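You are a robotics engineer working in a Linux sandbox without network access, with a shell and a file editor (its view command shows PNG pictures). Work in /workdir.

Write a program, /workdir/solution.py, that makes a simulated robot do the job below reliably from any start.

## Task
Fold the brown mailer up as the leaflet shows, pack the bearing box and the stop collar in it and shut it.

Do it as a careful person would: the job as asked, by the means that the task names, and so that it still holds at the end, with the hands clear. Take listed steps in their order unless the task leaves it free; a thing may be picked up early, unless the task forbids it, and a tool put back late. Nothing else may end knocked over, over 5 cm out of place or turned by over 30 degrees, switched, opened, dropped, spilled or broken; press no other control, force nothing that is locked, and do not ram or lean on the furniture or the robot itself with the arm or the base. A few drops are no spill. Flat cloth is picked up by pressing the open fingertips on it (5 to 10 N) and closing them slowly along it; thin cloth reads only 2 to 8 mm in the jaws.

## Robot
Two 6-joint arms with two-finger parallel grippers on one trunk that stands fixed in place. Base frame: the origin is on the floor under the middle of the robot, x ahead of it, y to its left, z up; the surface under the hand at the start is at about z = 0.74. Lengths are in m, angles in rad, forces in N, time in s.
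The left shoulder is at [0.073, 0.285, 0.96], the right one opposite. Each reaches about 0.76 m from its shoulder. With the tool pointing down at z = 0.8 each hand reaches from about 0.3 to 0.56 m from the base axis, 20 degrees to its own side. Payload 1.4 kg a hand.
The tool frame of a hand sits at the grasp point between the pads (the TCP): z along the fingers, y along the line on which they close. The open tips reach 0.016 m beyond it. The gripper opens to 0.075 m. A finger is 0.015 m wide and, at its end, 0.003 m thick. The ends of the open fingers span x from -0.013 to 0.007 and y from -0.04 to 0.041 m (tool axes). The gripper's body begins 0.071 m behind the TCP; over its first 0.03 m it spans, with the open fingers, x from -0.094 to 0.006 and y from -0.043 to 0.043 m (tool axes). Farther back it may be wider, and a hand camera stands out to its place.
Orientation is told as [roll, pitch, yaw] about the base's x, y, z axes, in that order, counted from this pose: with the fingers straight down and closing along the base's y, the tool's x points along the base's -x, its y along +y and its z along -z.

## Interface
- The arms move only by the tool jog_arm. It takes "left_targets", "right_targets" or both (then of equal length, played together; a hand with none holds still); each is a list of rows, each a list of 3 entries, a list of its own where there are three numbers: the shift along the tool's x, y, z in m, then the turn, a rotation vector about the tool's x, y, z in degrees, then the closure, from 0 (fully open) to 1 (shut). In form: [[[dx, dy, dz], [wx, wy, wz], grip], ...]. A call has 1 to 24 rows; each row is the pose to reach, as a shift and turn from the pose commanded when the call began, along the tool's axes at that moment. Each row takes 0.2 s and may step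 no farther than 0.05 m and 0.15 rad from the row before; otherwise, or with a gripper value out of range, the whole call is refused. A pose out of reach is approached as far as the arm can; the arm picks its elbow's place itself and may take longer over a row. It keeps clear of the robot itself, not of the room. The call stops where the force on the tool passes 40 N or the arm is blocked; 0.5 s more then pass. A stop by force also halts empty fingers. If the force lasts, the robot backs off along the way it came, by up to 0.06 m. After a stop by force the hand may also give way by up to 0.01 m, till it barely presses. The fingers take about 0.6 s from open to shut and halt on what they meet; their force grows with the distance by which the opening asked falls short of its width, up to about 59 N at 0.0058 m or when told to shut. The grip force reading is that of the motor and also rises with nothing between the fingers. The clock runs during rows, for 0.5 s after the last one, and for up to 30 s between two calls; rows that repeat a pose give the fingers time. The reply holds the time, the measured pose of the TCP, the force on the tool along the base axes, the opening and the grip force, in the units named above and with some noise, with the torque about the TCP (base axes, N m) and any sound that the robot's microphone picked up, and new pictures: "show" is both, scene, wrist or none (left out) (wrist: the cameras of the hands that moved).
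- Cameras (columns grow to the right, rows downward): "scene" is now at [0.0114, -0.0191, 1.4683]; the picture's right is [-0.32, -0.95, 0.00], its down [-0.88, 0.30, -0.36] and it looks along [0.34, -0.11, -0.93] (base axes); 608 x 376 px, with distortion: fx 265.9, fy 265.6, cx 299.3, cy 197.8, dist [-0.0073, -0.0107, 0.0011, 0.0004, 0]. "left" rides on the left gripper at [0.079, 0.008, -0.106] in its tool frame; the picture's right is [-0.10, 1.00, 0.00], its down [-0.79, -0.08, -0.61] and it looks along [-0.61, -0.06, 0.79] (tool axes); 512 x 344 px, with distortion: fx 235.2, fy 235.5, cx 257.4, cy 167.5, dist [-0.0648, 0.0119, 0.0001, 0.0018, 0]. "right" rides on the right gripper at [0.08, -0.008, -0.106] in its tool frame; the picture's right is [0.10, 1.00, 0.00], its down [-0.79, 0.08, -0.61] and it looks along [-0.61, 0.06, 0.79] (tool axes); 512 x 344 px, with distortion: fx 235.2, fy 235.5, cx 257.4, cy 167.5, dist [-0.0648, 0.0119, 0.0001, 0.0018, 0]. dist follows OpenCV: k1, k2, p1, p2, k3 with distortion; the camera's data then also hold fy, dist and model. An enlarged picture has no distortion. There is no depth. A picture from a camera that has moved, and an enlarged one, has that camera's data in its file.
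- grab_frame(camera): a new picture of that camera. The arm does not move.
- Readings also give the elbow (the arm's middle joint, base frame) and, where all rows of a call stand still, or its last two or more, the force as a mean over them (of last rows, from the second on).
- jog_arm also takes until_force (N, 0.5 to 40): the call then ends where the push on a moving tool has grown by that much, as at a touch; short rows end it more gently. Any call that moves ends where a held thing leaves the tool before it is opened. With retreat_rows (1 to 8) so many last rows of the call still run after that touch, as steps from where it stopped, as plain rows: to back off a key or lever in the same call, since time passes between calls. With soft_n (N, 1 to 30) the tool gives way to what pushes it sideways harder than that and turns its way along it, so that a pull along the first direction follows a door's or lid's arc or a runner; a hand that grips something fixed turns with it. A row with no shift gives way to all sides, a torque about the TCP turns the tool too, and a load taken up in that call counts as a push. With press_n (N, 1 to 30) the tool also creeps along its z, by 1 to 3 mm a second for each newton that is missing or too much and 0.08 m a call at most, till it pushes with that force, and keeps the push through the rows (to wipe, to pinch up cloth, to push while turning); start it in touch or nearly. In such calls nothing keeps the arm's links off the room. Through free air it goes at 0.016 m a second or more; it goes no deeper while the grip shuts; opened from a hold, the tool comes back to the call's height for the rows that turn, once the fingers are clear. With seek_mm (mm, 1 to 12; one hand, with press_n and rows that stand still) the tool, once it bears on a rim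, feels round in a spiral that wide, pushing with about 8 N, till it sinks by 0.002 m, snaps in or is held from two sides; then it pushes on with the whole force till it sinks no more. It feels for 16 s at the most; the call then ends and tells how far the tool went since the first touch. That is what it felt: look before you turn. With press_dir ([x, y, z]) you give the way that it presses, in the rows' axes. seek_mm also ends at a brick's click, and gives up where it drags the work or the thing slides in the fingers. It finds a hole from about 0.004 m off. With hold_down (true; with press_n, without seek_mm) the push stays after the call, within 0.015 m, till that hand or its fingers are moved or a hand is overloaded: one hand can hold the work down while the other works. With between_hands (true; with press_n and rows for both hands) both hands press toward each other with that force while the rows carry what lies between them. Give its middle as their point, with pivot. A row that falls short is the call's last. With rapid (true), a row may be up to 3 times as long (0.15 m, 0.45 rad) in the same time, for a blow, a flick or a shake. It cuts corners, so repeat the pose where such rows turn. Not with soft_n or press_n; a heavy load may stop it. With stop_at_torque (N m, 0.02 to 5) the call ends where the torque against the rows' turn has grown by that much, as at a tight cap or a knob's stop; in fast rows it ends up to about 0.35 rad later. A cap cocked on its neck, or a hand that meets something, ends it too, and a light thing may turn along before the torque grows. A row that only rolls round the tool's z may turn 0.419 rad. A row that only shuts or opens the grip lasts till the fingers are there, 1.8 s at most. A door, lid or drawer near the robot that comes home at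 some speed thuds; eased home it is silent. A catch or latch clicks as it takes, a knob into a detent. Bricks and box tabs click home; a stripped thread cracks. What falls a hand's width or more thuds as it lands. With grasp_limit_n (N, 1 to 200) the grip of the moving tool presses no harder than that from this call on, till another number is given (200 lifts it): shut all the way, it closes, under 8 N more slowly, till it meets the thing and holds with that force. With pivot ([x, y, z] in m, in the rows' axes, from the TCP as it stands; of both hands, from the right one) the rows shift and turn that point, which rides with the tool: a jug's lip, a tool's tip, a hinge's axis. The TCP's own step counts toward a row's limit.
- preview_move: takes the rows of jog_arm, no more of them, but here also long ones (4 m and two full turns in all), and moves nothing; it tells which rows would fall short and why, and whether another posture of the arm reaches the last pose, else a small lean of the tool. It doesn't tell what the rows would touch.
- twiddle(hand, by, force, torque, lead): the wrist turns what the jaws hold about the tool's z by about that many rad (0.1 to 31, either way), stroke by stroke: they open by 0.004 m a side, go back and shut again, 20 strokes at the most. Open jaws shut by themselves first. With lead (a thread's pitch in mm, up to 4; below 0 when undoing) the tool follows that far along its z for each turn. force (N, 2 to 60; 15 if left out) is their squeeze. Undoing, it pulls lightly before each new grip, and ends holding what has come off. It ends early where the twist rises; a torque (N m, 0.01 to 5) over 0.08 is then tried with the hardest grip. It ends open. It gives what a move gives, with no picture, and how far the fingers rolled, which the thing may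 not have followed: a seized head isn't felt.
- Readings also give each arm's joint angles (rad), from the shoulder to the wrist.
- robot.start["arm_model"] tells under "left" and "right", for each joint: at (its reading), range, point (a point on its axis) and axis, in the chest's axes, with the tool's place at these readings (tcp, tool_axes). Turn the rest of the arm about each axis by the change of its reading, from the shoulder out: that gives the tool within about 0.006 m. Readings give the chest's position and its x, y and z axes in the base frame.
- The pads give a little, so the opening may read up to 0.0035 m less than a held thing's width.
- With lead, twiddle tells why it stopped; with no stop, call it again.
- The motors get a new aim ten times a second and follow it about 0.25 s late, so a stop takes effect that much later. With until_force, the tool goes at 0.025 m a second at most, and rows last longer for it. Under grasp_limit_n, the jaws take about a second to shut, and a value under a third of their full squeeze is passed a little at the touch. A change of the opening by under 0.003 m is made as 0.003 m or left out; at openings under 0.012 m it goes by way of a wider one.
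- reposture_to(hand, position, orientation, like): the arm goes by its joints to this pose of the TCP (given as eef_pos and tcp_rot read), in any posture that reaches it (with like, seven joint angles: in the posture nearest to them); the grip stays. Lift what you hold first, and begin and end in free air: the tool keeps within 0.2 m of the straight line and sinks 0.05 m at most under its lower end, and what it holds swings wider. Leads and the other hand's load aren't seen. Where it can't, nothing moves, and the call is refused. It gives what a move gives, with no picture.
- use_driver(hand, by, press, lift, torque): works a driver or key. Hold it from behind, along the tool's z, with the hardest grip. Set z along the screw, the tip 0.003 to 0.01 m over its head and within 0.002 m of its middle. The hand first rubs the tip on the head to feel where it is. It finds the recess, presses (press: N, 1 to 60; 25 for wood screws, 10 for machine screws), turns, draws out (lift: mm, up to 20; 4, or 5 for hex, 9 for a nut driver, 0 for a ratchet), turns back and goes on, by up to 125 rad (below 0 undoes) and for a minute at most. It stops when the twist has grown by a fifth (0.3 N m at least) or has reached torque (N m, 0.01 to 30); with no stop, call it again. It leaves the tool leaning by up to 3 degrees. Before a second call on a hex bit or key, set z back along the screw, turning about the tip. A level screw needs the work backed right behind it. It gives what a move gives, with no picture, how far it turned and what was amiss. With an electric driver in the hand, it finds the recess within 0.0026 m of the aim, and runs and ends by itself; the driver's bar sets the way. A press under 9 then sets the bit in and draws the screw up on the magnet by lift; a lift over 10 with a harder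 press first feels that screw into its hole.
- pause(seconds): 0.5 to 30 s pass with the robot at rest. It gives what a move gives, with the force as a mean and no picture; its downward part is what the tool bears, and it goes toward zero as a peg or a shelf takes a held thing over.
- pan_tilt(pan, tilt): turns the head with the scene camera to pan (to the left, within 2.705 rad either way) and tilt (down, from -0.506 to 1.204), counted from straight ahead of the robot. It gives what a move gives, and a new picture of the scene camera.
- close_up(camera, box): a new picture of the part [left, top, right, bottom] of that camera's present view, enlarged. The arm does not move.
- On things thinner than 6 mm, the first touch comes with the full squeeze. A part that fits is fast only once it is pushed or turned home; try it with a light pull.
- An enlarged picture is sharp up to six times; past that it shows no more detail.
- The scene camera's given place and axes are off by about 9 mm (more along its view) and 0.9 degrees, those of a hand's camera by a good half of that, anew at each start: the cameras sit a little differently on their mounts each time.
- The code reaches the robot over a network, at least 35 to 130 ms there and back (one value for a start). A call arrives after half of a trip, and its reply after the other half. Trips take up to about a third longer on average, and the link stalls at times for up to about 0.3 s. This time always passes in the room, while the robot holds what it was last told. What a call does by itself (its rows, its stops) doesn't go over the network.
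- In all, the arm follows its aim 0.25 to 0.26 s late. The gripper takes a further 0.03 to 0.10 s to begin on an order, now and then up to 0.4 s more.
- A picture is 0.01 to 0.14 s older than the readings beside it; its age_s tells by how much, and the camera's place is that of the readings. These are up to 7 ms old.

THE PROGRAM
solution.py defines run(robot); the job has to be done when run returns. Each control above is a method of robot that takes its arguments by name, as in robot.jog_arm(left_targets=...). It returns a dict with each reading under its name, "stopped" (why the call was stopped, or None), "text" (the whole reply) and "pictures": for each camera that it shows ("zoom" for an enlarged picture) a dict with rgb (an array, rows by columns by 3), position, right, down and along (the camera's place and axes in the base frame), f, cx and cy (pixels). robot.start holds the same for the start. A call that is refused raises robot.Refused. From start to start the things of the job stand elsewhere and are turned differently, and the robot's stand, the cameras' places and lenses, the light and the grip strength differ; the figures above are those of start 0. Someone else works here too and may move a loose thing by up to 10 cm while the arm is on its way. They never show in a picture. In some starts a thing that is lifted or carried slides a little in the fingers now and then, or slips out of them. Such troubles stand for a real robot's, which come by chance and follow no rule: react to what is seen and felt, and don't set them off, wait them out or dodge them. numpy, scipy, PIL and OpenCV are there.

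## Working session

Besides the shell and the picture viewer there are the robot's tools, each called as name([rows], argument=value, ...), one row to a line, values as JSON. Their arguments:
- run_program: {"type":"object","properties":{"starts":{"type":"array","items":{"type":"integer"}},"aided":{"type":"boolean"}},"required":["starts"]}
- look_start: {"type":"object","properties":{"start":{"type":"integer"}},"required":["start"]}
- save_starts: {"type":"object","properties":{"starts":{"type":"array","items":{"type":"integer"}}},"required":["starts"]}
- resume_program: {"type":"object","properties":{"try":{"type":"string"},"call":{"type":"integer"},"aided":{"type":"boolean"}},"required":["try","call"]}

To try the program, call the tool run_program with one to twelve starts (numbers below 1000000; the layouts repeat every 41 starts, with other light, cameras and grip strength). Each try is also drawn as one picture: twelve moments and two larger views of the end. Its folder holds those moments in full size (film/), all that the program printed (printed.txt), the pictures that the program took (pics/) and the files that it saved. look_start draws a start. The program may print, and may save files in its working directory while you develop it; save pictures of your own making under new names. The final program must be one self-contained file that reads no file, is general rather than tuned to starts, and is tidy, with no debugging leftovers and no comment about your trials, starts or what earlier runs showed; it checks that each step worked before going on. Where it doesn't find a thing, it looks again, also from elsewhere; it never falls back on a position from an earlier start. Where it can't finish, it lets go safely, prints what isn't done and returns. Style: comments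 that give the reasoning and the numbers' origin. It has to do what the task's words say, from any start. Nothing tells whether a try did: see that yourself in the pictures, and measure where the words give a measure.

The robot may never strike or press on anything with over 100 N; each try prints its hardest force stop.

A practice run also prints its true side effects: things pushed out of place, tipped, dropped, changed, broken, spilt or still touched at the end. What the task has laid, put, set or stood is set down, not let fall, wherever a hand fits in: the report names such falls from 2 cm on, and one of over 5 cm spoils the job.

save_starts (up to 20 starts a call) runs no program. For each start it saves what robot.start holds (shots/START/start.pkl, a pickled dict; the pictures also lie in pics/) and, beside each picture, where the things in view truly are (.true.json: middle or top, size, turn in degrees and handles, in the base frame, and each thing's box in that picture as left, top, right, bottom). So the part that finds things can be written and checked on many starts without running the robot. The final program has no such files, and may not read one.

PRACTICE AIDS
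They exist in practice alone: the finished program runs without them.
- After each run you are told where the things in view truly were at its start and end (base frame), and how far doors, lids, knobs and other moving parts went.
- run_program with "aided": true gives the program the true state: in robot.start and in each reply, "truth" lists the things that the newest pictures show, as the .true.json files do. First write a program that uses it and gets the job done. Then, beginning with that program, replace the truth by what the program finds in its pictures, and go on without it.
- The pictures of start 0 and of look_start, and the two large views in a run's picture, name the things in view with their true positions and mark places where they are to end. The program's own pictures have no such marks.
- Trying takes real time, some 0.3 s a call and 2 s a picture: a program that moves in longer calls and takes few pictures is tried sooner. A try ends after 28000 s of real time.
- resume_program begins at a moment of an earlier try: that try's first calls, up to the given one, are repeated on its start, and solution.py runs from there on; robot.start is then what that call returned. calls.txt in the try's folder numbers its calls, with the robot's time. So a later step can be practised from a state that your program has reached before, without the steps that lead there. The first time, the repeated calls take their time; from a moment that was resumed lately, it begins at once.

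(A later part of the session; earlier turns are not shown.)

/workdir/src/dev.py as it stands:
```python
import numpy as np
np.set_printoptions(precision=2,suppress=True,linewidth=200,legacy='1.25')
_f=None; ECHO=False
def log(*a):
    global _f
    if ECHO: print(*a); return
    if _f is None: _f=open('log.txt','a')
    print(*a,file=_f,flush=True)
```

```bash
cd /workdir; cat src/f_rig.py
```

```text
from e_bench import *  #DEV
import pickle  #DEV


# ---------------------------------------------------------------- moving and looking

# Moves are written in a frame that lies on the bench, mostly the mailer's. AHEAD is the
# frame of a mailer that squarely faces the robot: x to the robot's right, y away from it.
AHEAD = -90.0
UPRIGHT = turn(2, -AHEAD) @ TOOL_DOWN      # fingers down, closing along x, camera toward -y


def attitude(lean_x, lean_y, roll):
    """An upright hand, rolled about the vertical and then leant over toward +x and +y."""
    return rot((-lean_y, lean_x, 0)) @ turn(2, roll) @ UPRIGHT


def attitude_of(R):
    back = -R[:, 2]
    lean = back[:2] * np.degrees(np.arccos(np.clip(back[2], -1, 1))) / (np.linalg.norm(back[:2]) + 1e-9)
    camera = rot((-lean[1], lean[0], 0)).T @ R[:, 0]
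    return vec(*lean, np.degrees(np.arctan2(camera[0], -camera[1])))


class Way:
    """A waypoint in the base frame, kept as numbers that may be interpolated.

    point is where the tip of one finger's pad (finger = 1 or -1, along the tool's y) or the
    middle between both tips (0) is to be, and force is what it is to exert there."""

    def __init__(self, numbers):
        self.numbers = numbers
        self.point, self.force = numbers[0:3], numbers[3:6]
        self.width, self.offset = numbers[9], vec(0, numbers[10], TIP)
        R = turn(2, AHEAD) @ attitude(*numbers[6:9])
        self.pose = pose(R, self.point - R @ self.offset)

    @staticmethod
    def at(place, point, lean, width=0, finger=0, force=(0, 0, 0)):
        """From a point, lean (x, y, roll) and force given in the frame at place."""
        frame, extra = on_table(place), wrap(place[2] - AHEAD)
        lean = turn(2, extra) @ vec(*lean) + extra * UP
        return Way(np.r_[apply(frame, point), frame[:3, :3] @ force, lean, width, finger * width / 2])

    @staticmethod
    def of(T, width, side=0, force=(0, 0, 0)):
        """From a pose of the tool in the base frame, with the point side mm along the tool's y."""
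        return Way(np.r_[apply(T, (0, side, TIP)), force, attitude_of(turn(2, -AHEAD) @ T[:3, :3]), width, side])

    def turned(self, by):
        """Turned about its point by a rotation vector in the base frame."""
        numbers = self.numbers.copy()
        numbers[6:9] = attitude_of(turn(2, -AHEAD) @ rot(by) @ self.pose[:3, :3])
        return Way(numbers)

    def raised(self, height):
        return self.but(self.point + height * UP)

    def toward(self, other, share):
        return Way(self.numbers + share * (other.numbers - self.numbers))

    def but(self, point=None, force=None, width=None):
        numbers = self.numbers.copy()
        for part, value in ((slice(0, 3), point), (slice(3, 6), force)):
            if value is not None:
                numbers[part] = value
        if width is not None:
            numbers[9:] = width, numbers[10] * width / max(self.width, 1e-6)
        return Way(numbers)


class Rig:
    """The robot, with moves through true waypoints and pictures with true poses."""

    def __init__(self, robot):
        self.robot, self.reply = robot, robot.start
        self.arms = {hand: Arm(hand) for hand in SIDE}
        self.calibration = Calibration(self.arms)
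        self.commanded, self.way, self.gripping, self.unsure = {}, {}, set(), set()
        self.overview = self.bench = None
        self.clicks, self.gains = 0, {}
        self.calls, self.truth = 0, {}  #DEV
        for hand in SIDE:
            self.take_pose(hand)

    def call(self, name, **arguments):
        self.calls += 1  #DEV
        reply = getattr(self.robot, name)(**arguments)
        if 'left_joint angles' in reply:
            self.reply = reply
        self.clicks += sum(line.count('click') for line in reply['text'].splitlines() if line.startswith('heard'))
        self.note(name, reply)  #DEV
        return reply

    def joints(self, hand):
        return self.arms[hand].joints(self.reply)

    def width(self, hand):
        return 1000 * self.reply[hand + '_grip_width']

    def load(self, hand):
        """Force on the tool along the base axes."""
        return np.array(self.reply.get(hand + '_mean force', self.reply[hand + '_contact_force']), float)

    def tool(self, hand):
        return self.arms[hand].true_pose(self.joints(hand), load=self.load(hand), at=self.way[hand].offset)

    def here(self, hand, force=(0, 0, 0), side=None):
        """A waypoint where the hand has truly come to rest: its force is then the only one."""
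        way = self.way[hand]
        return Way.of(self.tool(hand), way.width, way.offset[1] if side is None else side, force)

    def point(self, hand):
        """Where the point of the present waypoint has truly got to."""
        return apply(self.tool(hand), self.way[hand].offset)

    def take_pose(self, hand):
        """Goes on from where the arm stands, as the robot does after a stop."""
        T, old = self.arms[hand].true_pose(self.joints(hand)), self.way.get(hand)
        self.commanded[hand] = self.arms[hand].chain(self.joints(hand))[0]
        self.way[hand] = Way.of(T, old.width, old.offset[1]) if old else Way.of(T, self.width(hand))

    def aim(self, hand, way):
        return self.arms[hand].aim(way.pose, way.point, way.force)

    def go(self, paths, step=45, settle=0, **options):
        """Plays {hand: waypoints} together, step mm in each row of 0.2 s."""
        paths = {hand: path if isinstance(path, list) else [path] for hand, path in paths.items()}
        rows, now = [], {hand: self.way[hand] for hand in paths}
        for i in range(max(map(len, paths.values()))):
            goal = {hand: path[min(i, len(path) - 1)] for hand, path in paths.items()}
            count = 1
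            for hand in paths:
                before = self.aim(hand, now[hand]) if rows else self.commanded[hand]
                change = as_nudge(inverse(before) @ self.aim(hand, goal[hand]))
                # 8 degrees keep a row within the 0.15 rad that it may turn
                count = max(count, np.linalg.norm(change[:3]) / step, np.linalg.norm(change[3:]) / 8)
                if goal[hand].force.any():      # the jaws act sooner than the arm, so in touch they go slowly
                    count = max(count, abs(goal[hand].width - now[hand].width) / 4)
            count = int(np.ceil(count - 0.01))
            rows += [{hand: now[hand].toward(goal[hand], (k + 1) / count) for hand in paths} for k in range(count)]
            now = goal
        self.play(rows + rows[-1:] * settle, **options)

    def play(self, rows, **options):
        """Sends rows of waypoints, split where one would step too far, 24 to a call."""
        hands, steps = list(rows[0]), []
        before = {hand: self.commanded[hand] for hand in hands}
        for row in rows:
            change = {hand: as_nudge(inverse(before[hand]) @ self.aim(hand, row[hand])) for hand in hands}
            count = int(max(max(np.linalg.norm(c[:3]) / 49, np.linalg.norm(c[3:]) / 8.5) for c in change.values())) + 1
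            steps += [(row, {hand: before[hand] @ nudge(change[hand] * (k + 1) / count) for hand in hands})
                      for k in range(count)]
            before = steps[-1][1]
        self.check(rows)  #DEV
        for first in range(0, len(steps), 24):
            chunk, targets = steps[first:first + 24], {}
            for hand in hands:
                shifts = [as_nudge(inverse(self.commanded[hand]) @ poses[hand]) for _, poses in chunk]
                targets[hand + '_targets'] = [
                    [(shift[:3] / 1000).tolist(), shift[3:].tolist(),
                     1.0 if hand in self.gripping else float(np.clip(1 - row[hand].width / OPENING, 0, 1))]
                    for shift, (row, _) in zip(shifts, chunk)]
                self.way[hand], self.commanded[hand] = chunk[-1][0][hand], chunk[-1][1][hand]
            reply = self.call('jog_arm', **targets, **options)
            short = [hand for hand in hands if f'{hand} hand out of reach' in reply['text']]
            if reply['stopped'] or short:
                for hand in SIDE if reply['stopped'] else short:
                    self.take_pose(hand)
                    self.unsure.add(hand)
                raise Missed(reply['stopped'] or 'a pose was out of reach')

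    def confirm(self, hand):
        """An arm settles for a moment after a stop, so its aim is known anew only by an absolute move."""
        T = self.commanded[hand]
        try:
            self.call('reposture_to', hand=hand, position=(T[:3, 3] / 1000).tolist(),
                      orientation=Rotation.from_matrix(T[:3, :3] @ TOOL_DOWN).as_euler('xyz').tolist(),
                      like=list(self.reply[hand + '_joint angles']))
            self.unsure.discard(hand)
        except self.robot.Refused:
            pass

    def gap(self, points):
        """How far points stay from the leaflet and, less the 8 mm that the robot insists on, from its shelf."""
        return np.minimum(box_gap(points, SHELF) - 8, self.bench.leaflet_gap(points))

    def room(self, hand, poses, width=OPENING):
        """Clearance of the hand in each pose from shelf, leaflet and joint limits (3 mm to the degree)."""
        arm = self.arms[hand]
        points = np.concatenate([apply(poses, hand_points(width)), arm.wrist_motor(poses)], -2)
        return np.minimum(self.gap(points).min(-1), 3 * arm.margin(poses))

    def room_along(self, hand, ways):
        return self.room(hand, np.array([way.pose for way in ways])).min()

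    def picture(self, data, hand=None):
        """A picture with its true pose and the robot's own parts marked."""
        camera = hand or 'scene'
        if camera not in self.gains:    # taken from its first view, which is a whole one
            self.gains[camera] = white_balance(data['rgb'])
        picture = Picture(data, self.gains[camera])
        picture.arm = self.arms.get(hand)
        if hand:
            picture.joints = self.joints(hand)
            picture.mount = inverse(picture.arm.chain(picture.joints)[0]) @ picture.told
        picture.pose = self.calibration.camera(picture)
        solids = [SHELF]
        for name, arm in self.arms.items():
            solids += arm.solids(self.joints(name), self.width(name))
        picture.hide(solids, 6 if hand else int(picture.focal[0] / 130))
        self.pictures = getattr(self, 'pictures', [])[-3:] + [picture]  #DEV
        return picture

    def hand_picture(self, hand):
        return self.picture(self.call('grab_frame', camera=hand)['pictures'][hand], hand)

    def scene_picture(self):
        """The head looks straight ahead and as far down as it can, and is never moved again."""
        self.overview = self.picture(self.call('pan_tilt', pan=0.0, tilt=1.2)['pictures']['scene'])
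        return self.overview

    def close_up(self, points):
        """An enlarged part of the scene camera's view that holds these points."""
        pixels = self.overview.project(points)
        middle, half = (pixels.max(0) + pixels.min(0)) / 2, (pixels.max(0) - pixels.min(0)) / 2 + 6
        size = vec(*self.overview.size[::-1]) - 1
        half = np.minimum(max(half / size) * size, size / 2)
        middle = np.clip(middle, half, size - half)
        box = [int(round(v)) for v in (*(middle - half), *(middle + half))]
        return self.picture(self.call('close_up', camera='scene', box=box)['pictures']['zoom'])
    #DEV<
    def note(self, name, reply):
        for t in reply.get('truth') or []: self.truth[t['name'].replace('brown mailer ','')]=t
        self.fresh=[t['name'].replace('brown mailer ','') for t in reply.get('truth') or []]
        if reply.get('stopped'): log('STOP',self.calls,reply['stopped'])
        for line in reply['text'].splitlines():
            if line and not line.startswith(('t:','left_','right_','chest','head','truth','{','[')) and not any(k in line for k in('stops so far','stopped in row','picture','joints allow','taken','cx and cy')) and len(line)<400: log('  >',self.calls,line)
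    def check(self, rows):
        for hand in rows[0]:
            m=min(self.arms[hand].margin(r[hand].pose) for r in rows)
            if m<2: log('REACH',self.calls+1,hand,round(m,1),*[self.arms[hand].solve(r[hand].pose)[0].round() for r in rows if self.arms[hand].margin(r[hand].pose)==m][:1])
            if m<-4: raise Failed('reach')
        import sys; sys.path.insert(0,'/workdir'); from plan import handpts,cKDTree
        worst={}
        for r in rows:
            W={**self.way,**r}; P={h:apply(W[h].pose,handpts(int(round(W[h].width/5)*5))) for h in SIDE}
            d={'hands':cKDTree(P['left'][::2]).query(P['right'][::2],distance_upper_bound=40)[0].min()-8}
            for h in r:
                far=np.linalg.norm(P[h]-apply(W[h].pose,TIP*UP),axis=1)>55
                d['table '+h]=P[h][far,2].min()-TABLE+5; d['shelf '+h]=np.linalg.norm(np.maximum(np.maximum(SHELF.min(0)-P[h],P[h]-SHELF.max(0)),0),axis=1).min()
            for k,v in d.items(): worst[k]=min(worst.get(k,99),v)
        bad={k:round(v) for k,v in worst.items() if v<14}
        if bad: log('NEAR',self.calls+1,bad)
    #DEV>


class Rehearsal(Rig):
    """Stands in for the rig and only notes where a step would take the hands."""

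    def __init__(self, rig):
        self.way, self.noted = dict(rig.way), {hand: [] for hand in SIDE}
        self.gripping, self.clicks = set(), 0

    def go(self, paths, **_):
        for hand, path in paths.items():
            self.noted[hand] += path if isinstance(path, list) else [path]
            self.way[hand] = self.noted[hand][-1]

    def play(self, rows, **_):
        for row in rows:
            self.go(row)

    def tool(self, hand):
        return self.way[hand].pose

    def width(self, hand):
        return self.way[hand].width

    def load(self, hand):
        return -self.way[hand].force
```

```bash
cd /workdir; cat src/g_job.py
```

```text
from f_rig import *  #DEV


# ---------------------------------------------------------------- finding things

# Lean, roll and height of the hand for the calibration views: between them they move every joint.
SIGHTS = (((10, -10, 0), 110), ((35, 0, 20), 75), ((15, -20, 85), 100), ((20, -15, -40), 90))


class Job:
    """What is known of the mailer and the goods, and the looks and touches that all steps share."""

    def __init__(self, robot):
        self.rig = Rig(robot)
        self.place, self.angles = None, {}
        self.items = goods()

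    def rest(self, *hands):
        """Takes hands up and to the sides, out of the scene camera's view of the mailer."""
        hands, middle = hands or tuple(SIDE), (0, np.clip(self.place[1], -110, 110), AHEAD)
        self.rig.go({hand: Way.at(middle, (-300 * SIDE[hand], 340, 210), (0, 0, 0), OPENING) for hand in hands})
        for hand in sorted(self.rig.unsure & set(hands)):
            self.rig.confirm(hand)

    def stand_aside(self):
        """Takes both hands out of the view of the whole bench, and gives a picture of it."""
        self.rig.go({hand: [Way.at((0, 0, AHEAD), (-420 * s, 340, 215), (0, -10, 0), OPENING),
                            Way.at((0, 0, AHEAD), (-600 * s, 240, 220), (20 * s, -10, 40 * s), OPENING)]
                     for hand, s in SIDE.items()})
        return self.rig.scene_picture()

    def survey(self):
        """Finds the flat blank and calibrates on it, anew if it has not lain still meanwhile."""
        rig = self.rig
        for _ in range(3):
            picture = self.stand_aside()
            self.place, share = match_mailer(picture, {}, vec(400, -50), 300, np.arange(-180, 180, 4))
            log('blank', self.place, round(share, 2))
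            if share < 0.4:
                continue
            rig.bench = Bench(picture, self.place)
            enough = self.calibrate()
            picture = self.stand_aside()
            self.locate()
            shift = self.place - rig.calibration.place
            if enough and np.linalg.norm(shift[:2]) < 5 and abs(wrap(shift[2])) < 1.5:
                rig.bench = Bench(picture, self.place)
                return
        raise Failed('the flat mailer could not be found and measured')

    def calibrate(self):
        """Shows the blank to all cameras; tells whether each hand got at least three good views."""
        rig = self.rig
        rig.calibration.begin(self.place)
        enough = rig.calibration.add(rig.close_up(np.vstack(footprint(self.place, {}))))
        spots = block((-90, -45, 0, 45, 90), range(-40, 161, 20), (0,))
        for hand in SIDE:
            s, views = -SIDE[hand], 0
            for lap, ((lean_x, lean_y, roll), height) in enumerate(SIGHTS * 2):
                if lap >= len(SIGHTS) and views >= 3:
                    break
                lean = (s * lean_x, lean_y, s * roll)
                sight = attitude(*lean) @ (-73, 0, 122)     # from the middle of the view to the fingertips
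                ways = [Way.at((*spot[:2], AHEAD), (height + 5 * lap * (lap >= len(SIGHTS))) * sight / sight[2], lean, OPENING)
                        for spot in apply(on_table(self.place), spots)]
                room = rig.room(hand, np.array([way.pose for way in ways]))
                cost = np.hypot(2 * spots[:, 0], spots[:, 1] - 70) + [abs(way.point[0] - 400) for way in ways]
                if room.max() > 12:
                    rig.go({hand: ways[np.where(room > 12, cost, np.inf).argmin()]}, settle=2)
                    views += rig.calibration.add(rig.hand_picture(hand))
            enough &= views >= 3
            self.rest(hand)
        self.place = rig.calibration.place
        log('calibrated', round(rig.calibration.cost), self.place, *(a.errors[:6].round(1) for a in rig.arms.values()))
        return enough

    def locate(self, *names):
        """Measures the mailer's place and the named folds in an enlarged scene picture."""
        rig = self.rig
        for _ in range(3):
            corners = np.vstack(footprint(self.place, self.angles))
            picture = rig.close_up(np.vstack([corners + shift for shift in block((-15, 15), (-15, 15), (0,))]))
            camera, brown = inverse(picture.pose), warmth(cv2.GaussianBlur(picture.rgb, (0, 0), 1)) > BROWN
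            seen = picture.hidden == 0

            def model(x):
                angles = {**self.angles, **dict(zip(names, x[3:]))}
                return [{name: camera @ on_table(x[:3]) @ T for name, T in panel_poses(angles).items()}]

            def overlap(x):
                cover = card_cover(picture, model(x)[0]) > 0
                return np.sum(cover & brown & seen) / max(np.sum((cover | brown) & seen), 1)

            def fitted(x):
                fit = EdgeFit([picture], model, x, [15, 15, 5] + [20] * len(names), (20, 14, 9, 5, 3, 2))
                log('locate', names, fit.x.round(1), 'moved', (fit.x[:3] - self.place).round(1), fit.count(), round(fit.share(), 2), 'iou', round(overlap(fit.x), 3), self.true())
                return fit.x

            x = fitted(np.r_[self.place, [self.angles.get(name, 0) for name in names]])
            # Edges are sought only near the model, so a fold that stands quite otherwise is found by its area.
            for k in range(3, len(x)):
                other = max((np.r_[x[:k], fold, x[k + 1:]] for fold in range(-30, 111, 10)), key=overlap)
                if overlap(other) > overlap(x) + 0.004:
                    x = max(x, fitted(other), key=overlap)
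            self.picture = picture  #DEV
            if overlap(x) > 0.75:
                self.place = x[:3]
                self.angles.update(zip(names, x[3:]))
                return
            yaws = self.place[2] + np.arange(-44, 45, 4)
            self.place, _ = match_mailer(rig.scene_picture(), self.angles, self.place[:2], 140, yaws)
            log('searched', self.place, _)
        raise Failed('the mailer does not look as it should')

    def see(self, item, picture, around=None, floor=0):
        """Looks for the item in a picture and notes its place; tells whether it was found."""
        spot = item.spot(picture, self.rig.bench, around)
        if spot is not None and picture is self.rig.overview:
            picture = self.rig.close_up(block((-65, 65), (-65, 65), (0,)) + (*spot, TABLE))
        place = None if spot is None else item.fit(picture, spot, floor)
        if place is not None:
            item.place = place
        return place is not None

    def find(self, item):
        """Looks for the item over the whole bench, then with the hand cameras where the robot hides it."""
        rig = self.rig
        if self.see(item, self.stand_aside()):
            return
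        for out in (330, 480, 150):
            for hand, s in SIDE.items():
                rig.go({hand: Way.at((0, 0, AHEAD), (-out * s, 360, 220), (0, 0, 0), OPENING)}, settle=1)
                found = self.see(item, rig.hand_picture(hand))
                self.rest(hand)
                if found:
                    return
        raise Failed(f'the {item.name} cannot be found')

    def way(self, hand, point, lean, width=0, finger=0, force=(0, 0, 0)):
        """A waypoint in the mailer frame, written for the right hand and mirrored for the left."""
        s = -SIDE[hand]
        flip = vec(s, 1, 1)
        return Way.at(self.place, flip * point, vec(s, 1, s) * lean, width, s * finger, flip * force)

    def tip(self, hand):
        """Where the hand's point is, in the coordinates of way()."""
        return apply(inverse(on_table(self.place)), self.rig.point(hand)) * (-SIDE[hand], 1, 1)

    def touch(self, hand, way, height=70):
        """Comes down on a waypoint. Joint friction keeps the hand up to 5 mm above its aim."""
        self.rig.go({hand: [way.raised(height), way.raised(12)]})
        self.rig.go({hand: way.raised(-7)}, step=7, settle=1)

    def hold(self, hand, spot, lean=(25, 0, 90), width=OPENING, force=20, height=70):
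        way = self.way(hand, (*spot, CARD), lean, width)
        self.touch(hand, way, height)
        self.rig.go({hand: self.rig.here(hand, force * unit(0.6 * way.pose[:3, 2] - UP))}, step=14, settle=1)
        self.st('hold', hand)

    def let_go(self, hand, shift=(0, 0, 60)):
        here = self.rig.here(hand)
        shift = turn(2, self.place[2]) @ (vec(-SIDE[hand], 1, 1) * shift)
        self.rig.go({hand: [here, here.but(here.point + shift)]}, step=25)

    def peel(self, hand, edge, heading, to, lean=0, opening=OPENING):
        rig, edge, out = self.rig, vec(*edge, 0), vec(cos(heading), sin(heading), 0)
        inner = -1 if heading < -45 else 1
        level = rot(lean * out) @ attitude(0, 0, heading + 90 * (1 - inner))
        middle = edge + (4 - opening / 2) * out + (CARD / 2 + 6 * abs(sin(lean))) * UP
        down = self.way(hand, middle, attitude_of(rot(-2.5 * np.cross(out, UP)) @ level), opening)
        side = -SIDE[hand] * inner
        hinge, press = np.cross(-side * down.pose[:3, 1], UP), unit(0.4 * down.pose[:3, 2] - UP)
        self.touch(hand, down)
        self.cop('touch', hand)
        for _ in range(2):
            rig.go({hand: rig.here(hand, 26 * press, side * opening / 4)}, step=14, settle=2)
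            self.cop('down', hand)
        rig.gripping.add(hand)
        rig.go({hand: rig.way[hand].but(width=opening - 4)}, settle=4, grasp_limit_n=9)
        self.cop('closed', hand)
        width = rig.width(hand)
        pivot = Way.of(rig.tool(hand), width, side * width / 2)
        rig.play([{hand: pivot.turned(tilt * hinge).but(force=(26 - 4 * tilt / to) * press)}
                  for tilt in (-1, -0.5, 0, 0.5, 1, 1.5, 2, 3, *np.linspace(4, to, 10))])
        self.cop('tilted', hand)
        held = rig.width(hand) > opening - 19
        rig.gripping.discard(hand)
        rig.play([{hand: rig.way[hand].but(force=force * press, width=opening)} for force in (20, 16, 12, 8, 4)], grasp_limit_n=200)
        rig.go({hand: [rig.here(hand).raised(8), down.raised(60)]}, step=25)
        return held

    def snap(self, tag, half=170, centre=(0, 0, 40)):  #DEV
        p = self.rig.close_up(apply(on_table(self.place), block((-half, half), (-half * .6, half * .6), (0,)) + centre))  #DEV
        cv2.imwrite(f'{self.rig.calls:03d}_{tag}.png', p.rgb[..., ::-1].astype(np.uint8))  #DEV
    #DEV<
    def true(self):
        T=self.rig.truth; ab=lambda n:''.join(w[0] for w in n.split()).upper() if ' ' in n else n
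        if 'brown mailer' not in T: return ''
        m=T['brown mailer']
        return '| '+' '.join(f"{ab(n)}={T[n]['now']:.0f}" for n in sorted(self.rig.fresh) if 'now' in T[n] and abs(T[n]['now'])>0.6)+f" M{[round(1000*c) for c in m['centre']]} {m['yaw']}"+(f" tilt {m['tilt']}" if m['tilt'] else '')
    def cop(self,tag,hand):
        if isinstance(self.rig,Rehearsal): return
        rig=self.rig; T=rig.tool(hand); F=T[:3,:3].T@rig.load(hand); M=T[:3,:3].T@np.array(rig.reply[hand+'_moment'])*1000; G=inverse(on_table(self.place))@T; w=rig.width(hand)
        log(rig.calls,tag,'cop %.0f'%((M[0]+16*F[1])/F[2]) if abs(F[2])>2 else '','F',F.round(1),'tips',*(apply(G,(0,k*w/2,16)).round(1) for k in (1,-1)),'w%.1f'%w,'g',rig.reply[hand+'_gripper_force'],self.true())
    def st(self,tag,*hands):
        if isinstance(self.rig,Rehearsal): return
        rig=self.rig; F=inverse(on_table(self.place))
        log(rig.calls,f"{rig.reply['t']:.0f}s",tag,*(f"{h[0]} {apply(F,rig.point(h)).round(1)} e{(F[:3,:3]@(rig.point(h)-rig.way[h].point)).round(0)} F{(F[:3,:3]@rig.load(h)).round(1)} w{rig.width(h):.1f}" for h in hands or SIDE),self.true())
    def save(self,tag=''):
        j=copy(self); j.rig=copy(self.rig); r=j.rig; r.robot=None; r.reply={k:v for k,v in r.reply.items() if k!='pictures'}; r.pictures=[]
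        r.calibration=copy(r.calibration); r.calibration.sights=[]
        pickle.dump(j,open(f'state_{r.calls}.pkl','wb')); log('SAVED',r.calls,tag,f"{r.reply['t']:.0f}s")
    @classmethod
    def restore(cls,robot,run,n):
        j=pickle.load(open(f'/workdir/runs/{run}/state_{n}.pkl','rb')); j.__class__=cls; j.rig.robot=robot; return j
    #DEV>
```

```bash
cd /workdir; for s in 0 3 4 7 9 14; do echo == $s; grep -E "^plan|make room|^room|out of reach|MISSED" runs/074_start$s/log.txt | cut -c1-200 | tail -14; done
```

```text
== 0
plan left ('fold_wing', 'right') [380.   0. -90.] 21 3 0
make room -866 [320. -30. -94.] 33
room ('lift_back', 'right') 38
make room -8 [ 460.  -15. -106.] 25
room ('lift_front', 'right') 30
room ('fold_back', 'right') 12
room ('fold_front', 'right') 49
room ('ear_in', 'right', 'back') 31
make room -219 [390. -15. -92.] 19
room ('ear_in', 'left', 'back') 82
room ('ear_in', 'right', 'front') 18
  > 208 right hand out of reach, approached as far as the arm can: row 10 (row 10: the arm would meet the robot's body; short by 0.038 m and 0.0 rad)
MISSED ear_in a pose was out of reach
  > 209 right hand out of reach, approached as far as the arm can: row 4 (row 4: the arm would meet the robot's body; short by 0.021 m and 0.0 rad)
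== 3
make room -76 [ 370.   30. -115.] 37
room ('lift_back', 'right') 40
make room -8 [ 450.   60. -100.] 12
make room 3 [ 450.   60. -100.] 12
room ('lift_front', 'right') 3
room ('fold_back', 'right') 24
room ('fold_front', 'right') 17
room ('ear_in', 'right', 'back') 19
make room -95 [410. -15. -90.] 14
room ('ear_in', 'left', 'back') 58
room ('ear_in', 'right', 'front') 16
  > 217 right hand out of reach, approached as far as the arm can: row 10 (row 10: the arm would meet the robot's body; short by 0.004 m and 0.0 rad)
MISSED ear_in a pose was out of reach
  > 218 right hand out of reach, approached as far as the arm can: row 4 (row 4: the arm would meet the robot's body; short by 0.022 m and 0.0 rad)
== 4
make room -684 [320. -75. -94.] 33
make room -138 [320. -75. -94.] 33
room ('lift_back', 'right') 32
make room -8 [ 460.   15. -106.] 22
room ('lift_front', 'right') 33
room ('fold_back', 'right') 9
room ('fold_front', 'right') 43
room ('ear_in', 'right', 'back') 28
make room -242 [400.   0. -90.] 17
room ('ear_in', 'left', 'back') 75
room ('ear_in', 'right', 'front') 19
  > 220 right hand out of reach, approached as far as the arm can: row 10 (row 10: the arm would meet the robot's body; short by 0.019 m and 0.0 rad)
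MISSED ear_in a pose was out of reach
  > 221 right hand out of reach, approached as far as the arm can: row 4 (row 4: the arm would meet the robot's body; short by 0.021 m and 0.0 rad)
== 7
make room -323 [320.  90. -82.] 35
room ('lift_back', 'left') 35
make room -8 [460.  90. -80.] 27
room ('lift_front', 'left') 20
make room -2 [450.  90. -80.] 34
room ('fold_back', 'left') 27
room ('fold_front', 'left') 48
room ('ear_in', 'left', 'back') 47
make room -85 [390.  15. -88.] 18
room ('ear_in', 'right', 'back') 24
room ('ear_in', 'left', 'front') 19
  > 216 left hand out of reach, approached as far as the arm can: row 10 (row 10: the arm would meet the robot's body; short by 0.042 m and 0.0 rad)
MISSED ear_in a pose was out of reach
  > 217 left hand out of reach, approached as far as the arm can: row 4 (row 4: the arm would meet the robot's body; short by 0.019 m and 0.0 rad)
== 9
plan left ('lift_front', 'left') [470.  60. -80.] 36 4 1
plan left ('ear_in', 'right', 'back') [400.  15. -88.] 19 8 1
room ('lift_back', 'right') 25
make room -8 [ 470.  -90. -100.] 32
room ('lift_front', 'right') 30
make room -46 [430. -75. -96.] 19
room ('fold_back', 'right') 20
room ('fold_front', 'right') 27
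room ('ear_in', 'right', 'back') 63
room ('ear_in', 'left', 'back') 22
room ('ear_in', 'right', 'front') 19
  > 226 right hand out of reach, approached as far as the arm can: row 10 (row 10: the arm would meet the robot's body; short by 0.018 m and 0.0 rad)
MISSED ear_in a pose was out of reach
  > 227 right hand out of reach, approached as far as the arm can: row 4 (row 4: the arm would meet the robot's body; short by 0.024 m and 0.0 rad)
== 14
make room 0 [ 450. -120. -106.] 12
make room -9 [ 450. -120. -106.] 12
make room 1 [ 450. -120. -106.] 12
room ('lift_back', 'right') 4
room ('lift_front', 'right') 20
room ('fold_back', 'right') 44
room ('fold_front', 'right') 56
room ('ear_in', 'right', 'back') 76
make room -173 [390. -15. -92.] 13
room ('ear_in', 'left', 'back') 36
room ('ear_in', 'right', 'front') 19
  > 268 right hand out of reach, approached as far as the arm can: row 10 (row 10: the arm would meet the robot's body; short by 0.037 m and 0.0 rad)
MISSED ear_in a pose was out of reach
  > 269 right hand out of reach, approached as far as the arm can: row 4 (row 4: the arm would meet the robot's body; short by 0.021 m and 0.0 rad)
```

```bash
cd /workdir; cat src/b_arm.py; sed -n 1,113p src/a_geom.py
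```

```text
from a_geom import *  #DEV


# ---------------------------------------------------------------- the arms

# Link lengths and joint ranges are those of robot.start["arm_model"].
JOINT_AXES = (2, 1, 1, 1, 0, 2)
LINKS = np.array([(20, 0, 0), (0, 0, 264), (-60, 0, 245), (0, 0, 74), (0, 0, 0), (44, 0, 166.3)])
JOINT_LOW = vec(-148, -88, 2, -88, -88, -118)
JOINT_HIGH = vec(148, 118, 175, 88, 88, 118)
TOOL_DOWN = np.diag([-1.0, 1.0, -1.0])     # roll, pitch and yaw count from here
OPENING = 75.0
TIP = 16.0                                 # the fingertips lie this far beyond the TCP

# Give of the joints in rad per N m, measured by pressing on the bench: the motors'
# springs, which the readings show, and the gears behind them, which they do not.
MOTOR_GIVE = 1 / vec(80, 80, 80, 10, 10, 10)
GEAR_GIVE = vec(0.0005, 0.0005, 0.002, 0.01, 0.015, 0.02)

# What is calibrated for an arm, with its usual value and spread: six joint zeros,
# shift and tilt of the shoulder, shift and tilt of the hand camera on its mount.
ARM_USUAL = np.r_[np.zeros(6), 0, 0, -4, 0, -1.1, 0, np.zeros(6)]
ARM_SPREAD = vec(1.2, 1.2, 1.7, 2.3, 1.7, 1.5, 9, 4, 5, 0.3, 0.6, 0.3, 4, 4, 4, 0.4, 0.4, 0.4)


class Arm:
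    """Kinematics of one arm, and the link between its readings and its true pose."""

    def __init__(self, name):
        self.name = name
        self.shoulder = vec(60, 300 * SIDE[name], 960)
        self.errors = ARM_USUAL.copy()

    def joints(self, reply):
        """The six real joints out of the seven that are read, the same way round on both arms."""
        j, s = np.degrees(reply[self.name + '_joint angles']), -SIDE[self.name]
        return vec(s * j[0], j[1], j[3], j[4], s * (j[5] - 90), s * j[6])

    def chain(self, q):
        """Tool pose, and a point on each joint's axis with that axis."""
        p, R, points, axes = self.shoulder, np.eye(3), [], []
        for axis, joint, link in zip(JOINT_AXES, q, LINKS):
            points.append(p)
            axes.append(R[:, axis])
            R = R @ turn(axis, joint)
            p = p + R @ link
        return pose(R, p), np.array(points), np.array(axes)

    def solve(self, T):
        """Joint angles for tool poses (one or many), and the degrees left to the nearest limit."""
        R = T[..., :3, :3]
        x, y, z = np.moveaxis(T[..., :3, 3] - R @ LINKS[5] - self.shoulder, -1, 0)
        swing = angle(y, x)
        c, s = cos(swing)[..., None], sin(swing)[..., None]
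        ahead, aside = c * R[..., 0, :] + s * R[..., 1, :], c * R[..., 1, :] - s * R[..., 0, :]
        pitch = angle(ahead[..., 2], R[..., 2, 2]) % 360
        out = np.hypot(x, y) - LINKS[0, 0] - LINKS[3, 2] * sin(pitch)
        up = z - LINKS[3, 2] * cos(pitch)
        a, b = LINKS[1, 2], np.linalg.norm(LINKS[2])
        stretch = (out ** 2 + up ** 2 - a ** 2 - b ** 2) / (2 * a * b)
        bend = np.degrees(np.arccos(np.clip(stretch, -1, 1)))
        lean = angle(out, up) - angle(b * sin(bend), a + b * cos(bend))
        elbow = bend + angle(-LINKS[2, 0], LINKS[2, 2])
        q = np.stack([swing, lean, elbow, wrap(pitch - lean - elbow),
                      np.degrees(np.arcsin(np.clip(-aside[..., 2], -1, 1))), angle(aside[..., 0], aside[..., 1])], -1)
        straight = bend - 15 - 100 * np.maximum(abs(stretch) - 1, 0)    # a straight elbow is a limit too
        return q, np.minimum(np.minimum(q - JOINT_LOW, JOINT_HIGH - q).min(-1), straight)

    def mounting(self, errors):
        return pose(p=self.shoulder) @ nudge(errors[6:12]) @ pose(p=-self.shoulder)

    def torques(self, q, point, force):
        _, points, axes = self.chain(q)
        return np.cross(axes, point - points) @ force / 1000

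    def true_pose(self, q, errors=None, load=None, at=TIP * UP):
        """Where the tool truly is at the readings q, with the force load on its point at."""
        errors = self.errors if errors is None else errors
        if load is not None:
            q = q + np.degrees(GEAR_GIVE * self.torques(q, apply(self.chain(q)[0], at), load))
        return self.mounting(errors) @ self.chain(q + errors[:6])[0]

    def margin(self, T):
        q, left = self.solve(inverse(self.mounting(self.errors)) @ T)
        q = q - self.errors[:6]
        return np.minimum(left, np.minimum(q - JOINT_LOW, JOINT_HIGH - q).min(-1))

    def aim(self, T, point=None, force=None):
        """The pose to command so that the tool truly stands at T and pushes with force at point."""
        q = self.solve(inverse(self.mounting(self.errors)) @ T)[0]
        if force is not None:
            q = q + np.degrees((MOTOR_GIVE + GEAR_GIVE) * self.torques(q, point, force))
        return self.chain(q - self.errors[:6])[0]

    def wrist_motor(self, T):
        """Points round the motor that sticks out 97 mm from the wrist, square to the last link."""
        q = self.solve(T)[0]
        swing, pitch = q[..., 0], q[..., 1:4].sum(-1)
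        axis = np.stack([cos(swing) * cos(pitch), sin(swing) * cos(pitch), -sin(pitch)], -1)
        return (apply(T, -LINKS[5]) - 70 * axis)[..., None, :] + 24 * block((-1, 1), (-1, 1), (-1, 1))

    def solids(self, q, width):
        """Hand and links as convex point sets in the base frame, a little oversize."""
        T, points, _ = self.chain(q + self.errors[:6])
        parts = [apply(T, part) for part in hand_solids(width)]
        for a, b, r in ((1, 2, 55), (2, 3, 50), (3, 4, 42)):
            cube = block((-r, r), (-r, r), (-r, r))
            parts.append(np.vstack([points[a] + cube, points[b] + cube]))
        return [apply(self.mounting(self.errors), part) for part in parts]


def hand_solids(width):
    """Fingers, rail, body and camera in tool axes, measured in pictures of the hand."""
    parts = []
    for s in (1, -1):
        # sections of a finger: height, its back edge and its thickness; the front edge is straight
        cuts = [block((back, 6), (s * width / 2, s * (width / 2 + thick)), (z,))
                for z, back, thick in ((16, -6, 2.5), (0, -21, 5.5), (-14, -32, 7.5), (-50, -62, 26), (-64, -94, 26))]
        parts += [np.vstack(pair) for pair in zip(cuts, cuts[1:])]
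    return parts + [block((-94, 6), (-46, 46), (-87, -62)), block((-74, -14), (-30, 30), (-190, -87)),
                    block((-14, 70), (-12, 12), (-133, -113)), block((62, 100), (-25, 25), (-135, -95))]


@lru_cache
def hand_points(width):
    """Corners of the hand's parts and of the wrist, and points between them, for clearance tests."""
    solids = hand_solids(width)
    parts = [solids[3], *solids[7:], block((-42, 42), (-42, 42), (-42, 42)) - LINKS[5]]
    return np.unique(np.vstack([((part[:, None] + part[None]) / 2).reshape(-1, 3) for part in parts]), axis=0)


SHELF = block((-200, 168), (-450, 450), (895, 922))     # the plate that carries the arms
from dev import log  #DEV
from copy import copy
from functools import lru_cache

import cv2
import numpy as np
from scipy.optimize import least_squares
from scipy.spatial.transform import Rotation

TABLE = 740.0                       # height of the bench top in the base frame
SIDE = {'left': 1, 'right': -1}     # sign of each shoulder's y in the base frame
OTHER = {'left': 'right', 'right': 'left'}
UP = np.array([0.0, 0.0, 1.0])


class Failed(Exception):
    """A step did not work out and cannot be repeated with any hope."""


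class Missed(Exception):
    """A move went otherwise than planned; the step may be tried again after a look."""


# ---------------------------------------------------------------- geometry

def vec(*v):
    return np.array(v, float)


def unit(v):
    return np.asarray(v, float) / np.linalg.norm(v)


def sin(deg):
    return np.sin(np.radians(deg))


def cos(deg):
    return np.cos(np.radians(deg))


def angle(y, x):
    return np.degrees(np.arctan2(y, x))


def wrap(deg):
    return (deg + 180) % 360 - 180


def turn(axis, deg):
    """Rotation about axis 0, 1 or 2."""
    i, j = (axis + 1) % 3, (axis + 2) % 3
    R = np.eye(3)
    R[i, i] = R[j, j] = cos(deg)
    R[j, i] = sin(deg)
    R[i, j] = -R[j, i]
    return R


def rot(v):
    return Rotation.from_rotvec(v, degrees=True).as_matrix()


def rotvec(R):
    return Rotation.from_matrix(R).as_rotvec(degrees=True)


def pose(R=np.eye(3), p=(0, 0, 0)):
    T = np.eye(4)
    T[:3, :3], T[:3, 3] = R, p
    return T


def inverse(T):
    return pose(T[:3, :3].T, -T[:3, :3].T @ T[:3, 3])


def apply(T, points):
    """Points taken through a pose, or through each of many poses."""
    points = np.asarray(points, float)
    return points @ np.swapaxes(T[..., :3, :3], -1, -2) + (T[..., None, :3, 3] if points.ndim > 1 else T[..., :3, 3])


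def nudge(v):
    """Pose of a small shift v[:3] and turn v[3:6]."""
    return pose(rot(v[3:6]), v[:3])


def as_nudge(T):
    return np.r_[T[:3, 3], rotvec(T[:3, :3])]


def on_table(place):
    """Pose of a thing that lies on the bench at place = (x, y, yaw), or of many."""
    x, y, yaw = np.moveaxis(np.asarray(place, float), -1, 0)
    T = np.tile(pose(p=TABLE * UP), x.shape + (1, 1))
    T[..., 0, 0] = T[..., 1, 1] = cos(yaw)
    T[..., 1, 0], T[..., 0, 1], T[..., 0, 3], T[..., 1, 3] = sin(yaw), -sin(yaw), x, y
    return T


def block(xs, ys, zs):
    return np.array([(x, y, z) for x in xs for y in ys for z in zs], float)


def box_gap(points, solid):
    """How far points lie outside the upright box round a solid."""
    return np.linalg.norm(np.maximum(np.maximum(solid.min(0) - points, points - solid.max(0)), 0), axis=-1)


def between(value, knots, *columns):
    """Each column of a table, interpolated at value."""
    return vec(*(np.interp(value, knots, column) for column in columns))
```

```bash
cd /workdir; cat src/c_mailer.py; cat chk.py
```

```text
from b_arm import *  #DEV


# ---------------------------------------------------------------- the mailer

def arc(x, y, radius, start, end, count):
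    return [(x + radius * cos(a), y + radius * sin(a)) for a in np.linspace(start, end, count)]


def mirrored(half):
    return half + [(-x, y) for x, y in half[::-1]]


# The die cut, measured in enlarged pictures of the flat blank. The mailer frame has its
# origin under the middle of the base, x to the right, y toward the lid and z up.
CARD = 3.0
WALL_Y = 56.5       # creases of the front and back wall
WALL = 63.0         # height of all walls
EAR_X, EAR = 90.0, 51.0
SIDE_X = 93.3       # crease of an outer side wall
INNER_X, INNER = 163.0, 60.0
LID_Y, WING_X, TUCK_Y = 119.5, 82.0, 229.2


def cut_panels():
    """name: (parent, point on its crease, direction in which it lies from there, outline)"""
    panels = {
        'base': (None, (0, 0), (0, 0), mirrored([(SIDE_X, -WALL_Y), (SIDE_X, WALL_Y)])),
        'front': ('base', (0, -WALL_Y), (0, -1),
                  mirrored([(EAR_X, -WALL_Y), (EAR_X, -119)] + arc(0, -119, 11, 0, 75, 4))),
        'back': ('base', (0, WALL_Y), (0, 1), mirrored([(EAR_X, WALL_Y), (EAR_X, LID_Y)])),
        'lid': ('back', (0, LID_Y), (0, 1), mirrored([(WING_X, LID_Y), (WING_X, TUCK_Y)])),
        'tuck': ('lid', (0, TUCK_Y), (0, 1), mirrored([(76.5, TUCK_Y)] + arc(56.5, 266, 20, 0, 90, 5)))}
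    ear = [(90, 59.5), (137, 59.5), (141, 63), (141, 103), (117, 116.5), (90, 117.5)]
    inner = [(163, 53.5), (223, 50.5), (223, 40), (226, 38), (226, 20), (223, 18)]
    for s, side in ((1, 'right '), (-1, 'left ')):
        for name, parent, x, outline in (
                ('back ear', 'back', EAR_X, ear),
                ('front ear', 'front', EAR_X, [(x, -y) for x, y in ear]),
                ('outer', 'base', SIDE_X, [(93.3, -57.5), (156.3, -57.5), (156.3, 57.5), (93.3, 57.5)]),
                ('top', side + 'outer', SIDE_X + WALL, [(156.3, -57.5), (163, -57.5), (163, 57.5), (156.3, 57.5)]),
                ('inner', side + 'top', INNER_X, inner + [(x, -y) for x, y in inner[::-1]]),
                ('wing', 'lid', WING_X, [(82, 123), (90, 123), (106, 130), (122, 144), (131, 157), (134.5, 168),
                                         (134.5, 205), (82, 222.5)])):
            panels[side + name] = (parent, (s * x, 0), (s, 0), [(s * x, y) for x, y in outline])
    return panels


PANELS = cut_panels()


def panel_poses(angles):
    """For each panel, the pose that takes its flat outline to the mailer frame.

    The creases lie in the middle of the card, which is z = 0 of the flat outline."""
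    poses = {}
    for name, (parent, crease, way, _) in PANELS.items():
        if parent is None:
            poses[name] = pose(p=CARD / 2 * UP)
            continue
        fold, crease = angles.get(name, 0), vec(*crease, 0)
        R = turn(1, -fold * way[0]) if way[0] else turn(0, fold * way[1])
        poses[name] = poses[parent] @ pose(R, crease - R @ crease)
    return poses


def edge_samples(outline, step=7):
    """Points along an outline, with the outward normal at each."""
    corners = np.array(outline, float)
    following = np.roll(corners, -1, 0)
    hand = np.sign(np.sum(corners[:, 0] * following[:, 1] - corners[:, 1] * following[:, 0]))
    points, normals = [], []
    for a, b in zip(corners, following):
        count = int(round(np.linalg.norm(b - a) / step))
        along = unit(b - a)
        points += [(*(a + (b - a) * (i + 0.5) / count), 0) for i in range(count)]
        normals += [(hand * along[1], -hand * along[0], 0)] * count
    return np.array(points), np.array(normals)


def dense_outline(outline, step=25):
    """The outline in short pieces, which stay straight enough under a lens's distortion."""
    corners = [vec(x, y, 0) for x, y in outline]
    return np.vstack([np.linspace(a, b, int(np.linalg.norm(b - a) / step) + 1, endpoint=False)
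                      for a, b in zip(corners, corners[1:] + corners[:1])])


EDGES = {name: edge_samples(panel[3]) for name, panel in PANELS.items()}
RINGS = {name: dense_outline(panel[3]) for name, panel in PANELS.items()}
"""offline: clearance of a hand (Way) from the card, table, shelf, joint limits"""
import sys; sys.path.insert(0,'/workdir/src'); sys.path.insert(0,'/workdir')
from plan import *
from h_fold import *
import pickle
def load(run,n,cls=Folder):
    j=pickle.load(open(f'/workdir/runs/{run}/state_{n}.pkl','rb')); j.__class__=cls; return j
def ab(n): return ''.join(w[0] for w in n.split()).upper() if ' ' in n else n
def motor(j,hand,way):
    a=j.rig.arms[hand]; T,P,ax=a.chain(a.solve(way.pose)[0])
    return np.array([P[4]-t*ax[4] for t in (0,25,50,72)]+[P[3]+t*ax[3] for t in (-15,15)]+[(P[3]+P[4])/2,P[3]+.15*(P[2]-P[3])])
def clear(j,hand,way,A,t0=12,skip=(),other=None,top=3):
    F=inverse(on_table(j.place)); H=apply(F@way.pose,handpts(int(round(way.width)))); tip=apply(F,way.point)
    t=np.linalg.norm(H-tip,axis=1); out=[]; tree=cKDTree(H[t>t0]); tt=t[t>t0]
    for n,T in panel_poses(A).items():
        if n in skip: continue
        d,i=tree.query(apply(T,FILL[n][::2]),distance_upper_bound=40); k=d.argmin()
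        if np.isfinite(d[k]): out.append((d[k]-1.5,f'{ab(n)}={d[k]-1.5:.0f}@{tt[i[k]]:.0f}'))
    M=apply(F,motor(j,hand,way)); mm=min((np.linalg.norm(apply(T,FILL[n][::9])[:,None]-M,axis=-1).min()-36,n) for n,T in panel_poses(A).items())
    if mm[0]<40: out.append((mm[0],f'm:{ab(mm[1])}={mm[0]:.0f}'))
    W=apply(way.pose,handpts(int(round(way.width))))
    sh=np.linalg.norm(np.maximum(np.maximum(SHELF.min(0)-W,W-SHELF.max(0)),0),axis=1).min()
    s=' '.join(o[1] for o in sorted(out)[:top])+f' | tab={H[t>50,2].min():.0f} ik={j.rig.arms[hand].margin(way.pose):.0f}'+(f' shelf={sh:.0f}' if sh<40 else '')
    if other is not None:
        s+=f' hands={cKDTree(apply(other.pose,handpts(int(round(other.width))))).query(W)[0].min():.0f}'
    return f'{tip.round().astype(int)} {attitude_of(F[:3,:3]@way.pose[:3,:3]).round().astype(int)} '+s
_T={}
def gap(j,hand,way,As,t0=20,skip=('base',),other=None,detail=False):
    """least clearance of hand, motor from the card in all states As, table, shelf, 3*IK margin"""
    key=repr((As,skip))
    if key not in _T: _T[key]=cKDTree(np.vstack([apply(T,FILL[n][::3]) for A in As for n,T in panel_poses(A).items() if n not in skip]))
    F=inverse(on_table(j.place)); W=apply(way.pose,handpts(int(round(way.width/5)*5))[::2]); H=apply(F,W); t=np.linalg.norm(W-way.point,axis=1)
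    d={'card':_T[key].query(H[t>t0],distance_upper_bound=50)[0].min()-1.5,'motor':_T[key].query(apply(F,motor(j,hand,way)))[0].min()-33,'tab':H[t>50,2].min(),
       'shelf':np.linalg.norm(np.maximum(np.maximum(SHELF.min(0)-W,W-SHELF.max(0)),0),axis=1).min()-10,'ik':3*j.rig.arms[hand].margin(way.pose)}
    if other is not None: d['hands']=other.query(W,distance_upper_bound=60)[0].min()-10
    return {k:round(min(v,99)) for k,v in d.items()} if detail else min(d.values())
def body(j,hand,ways):
    return cKDTree(np.vstack([apply(w.pose,handpts(int(round(w.width/5)*5))[::2]) for w in ways]))
```

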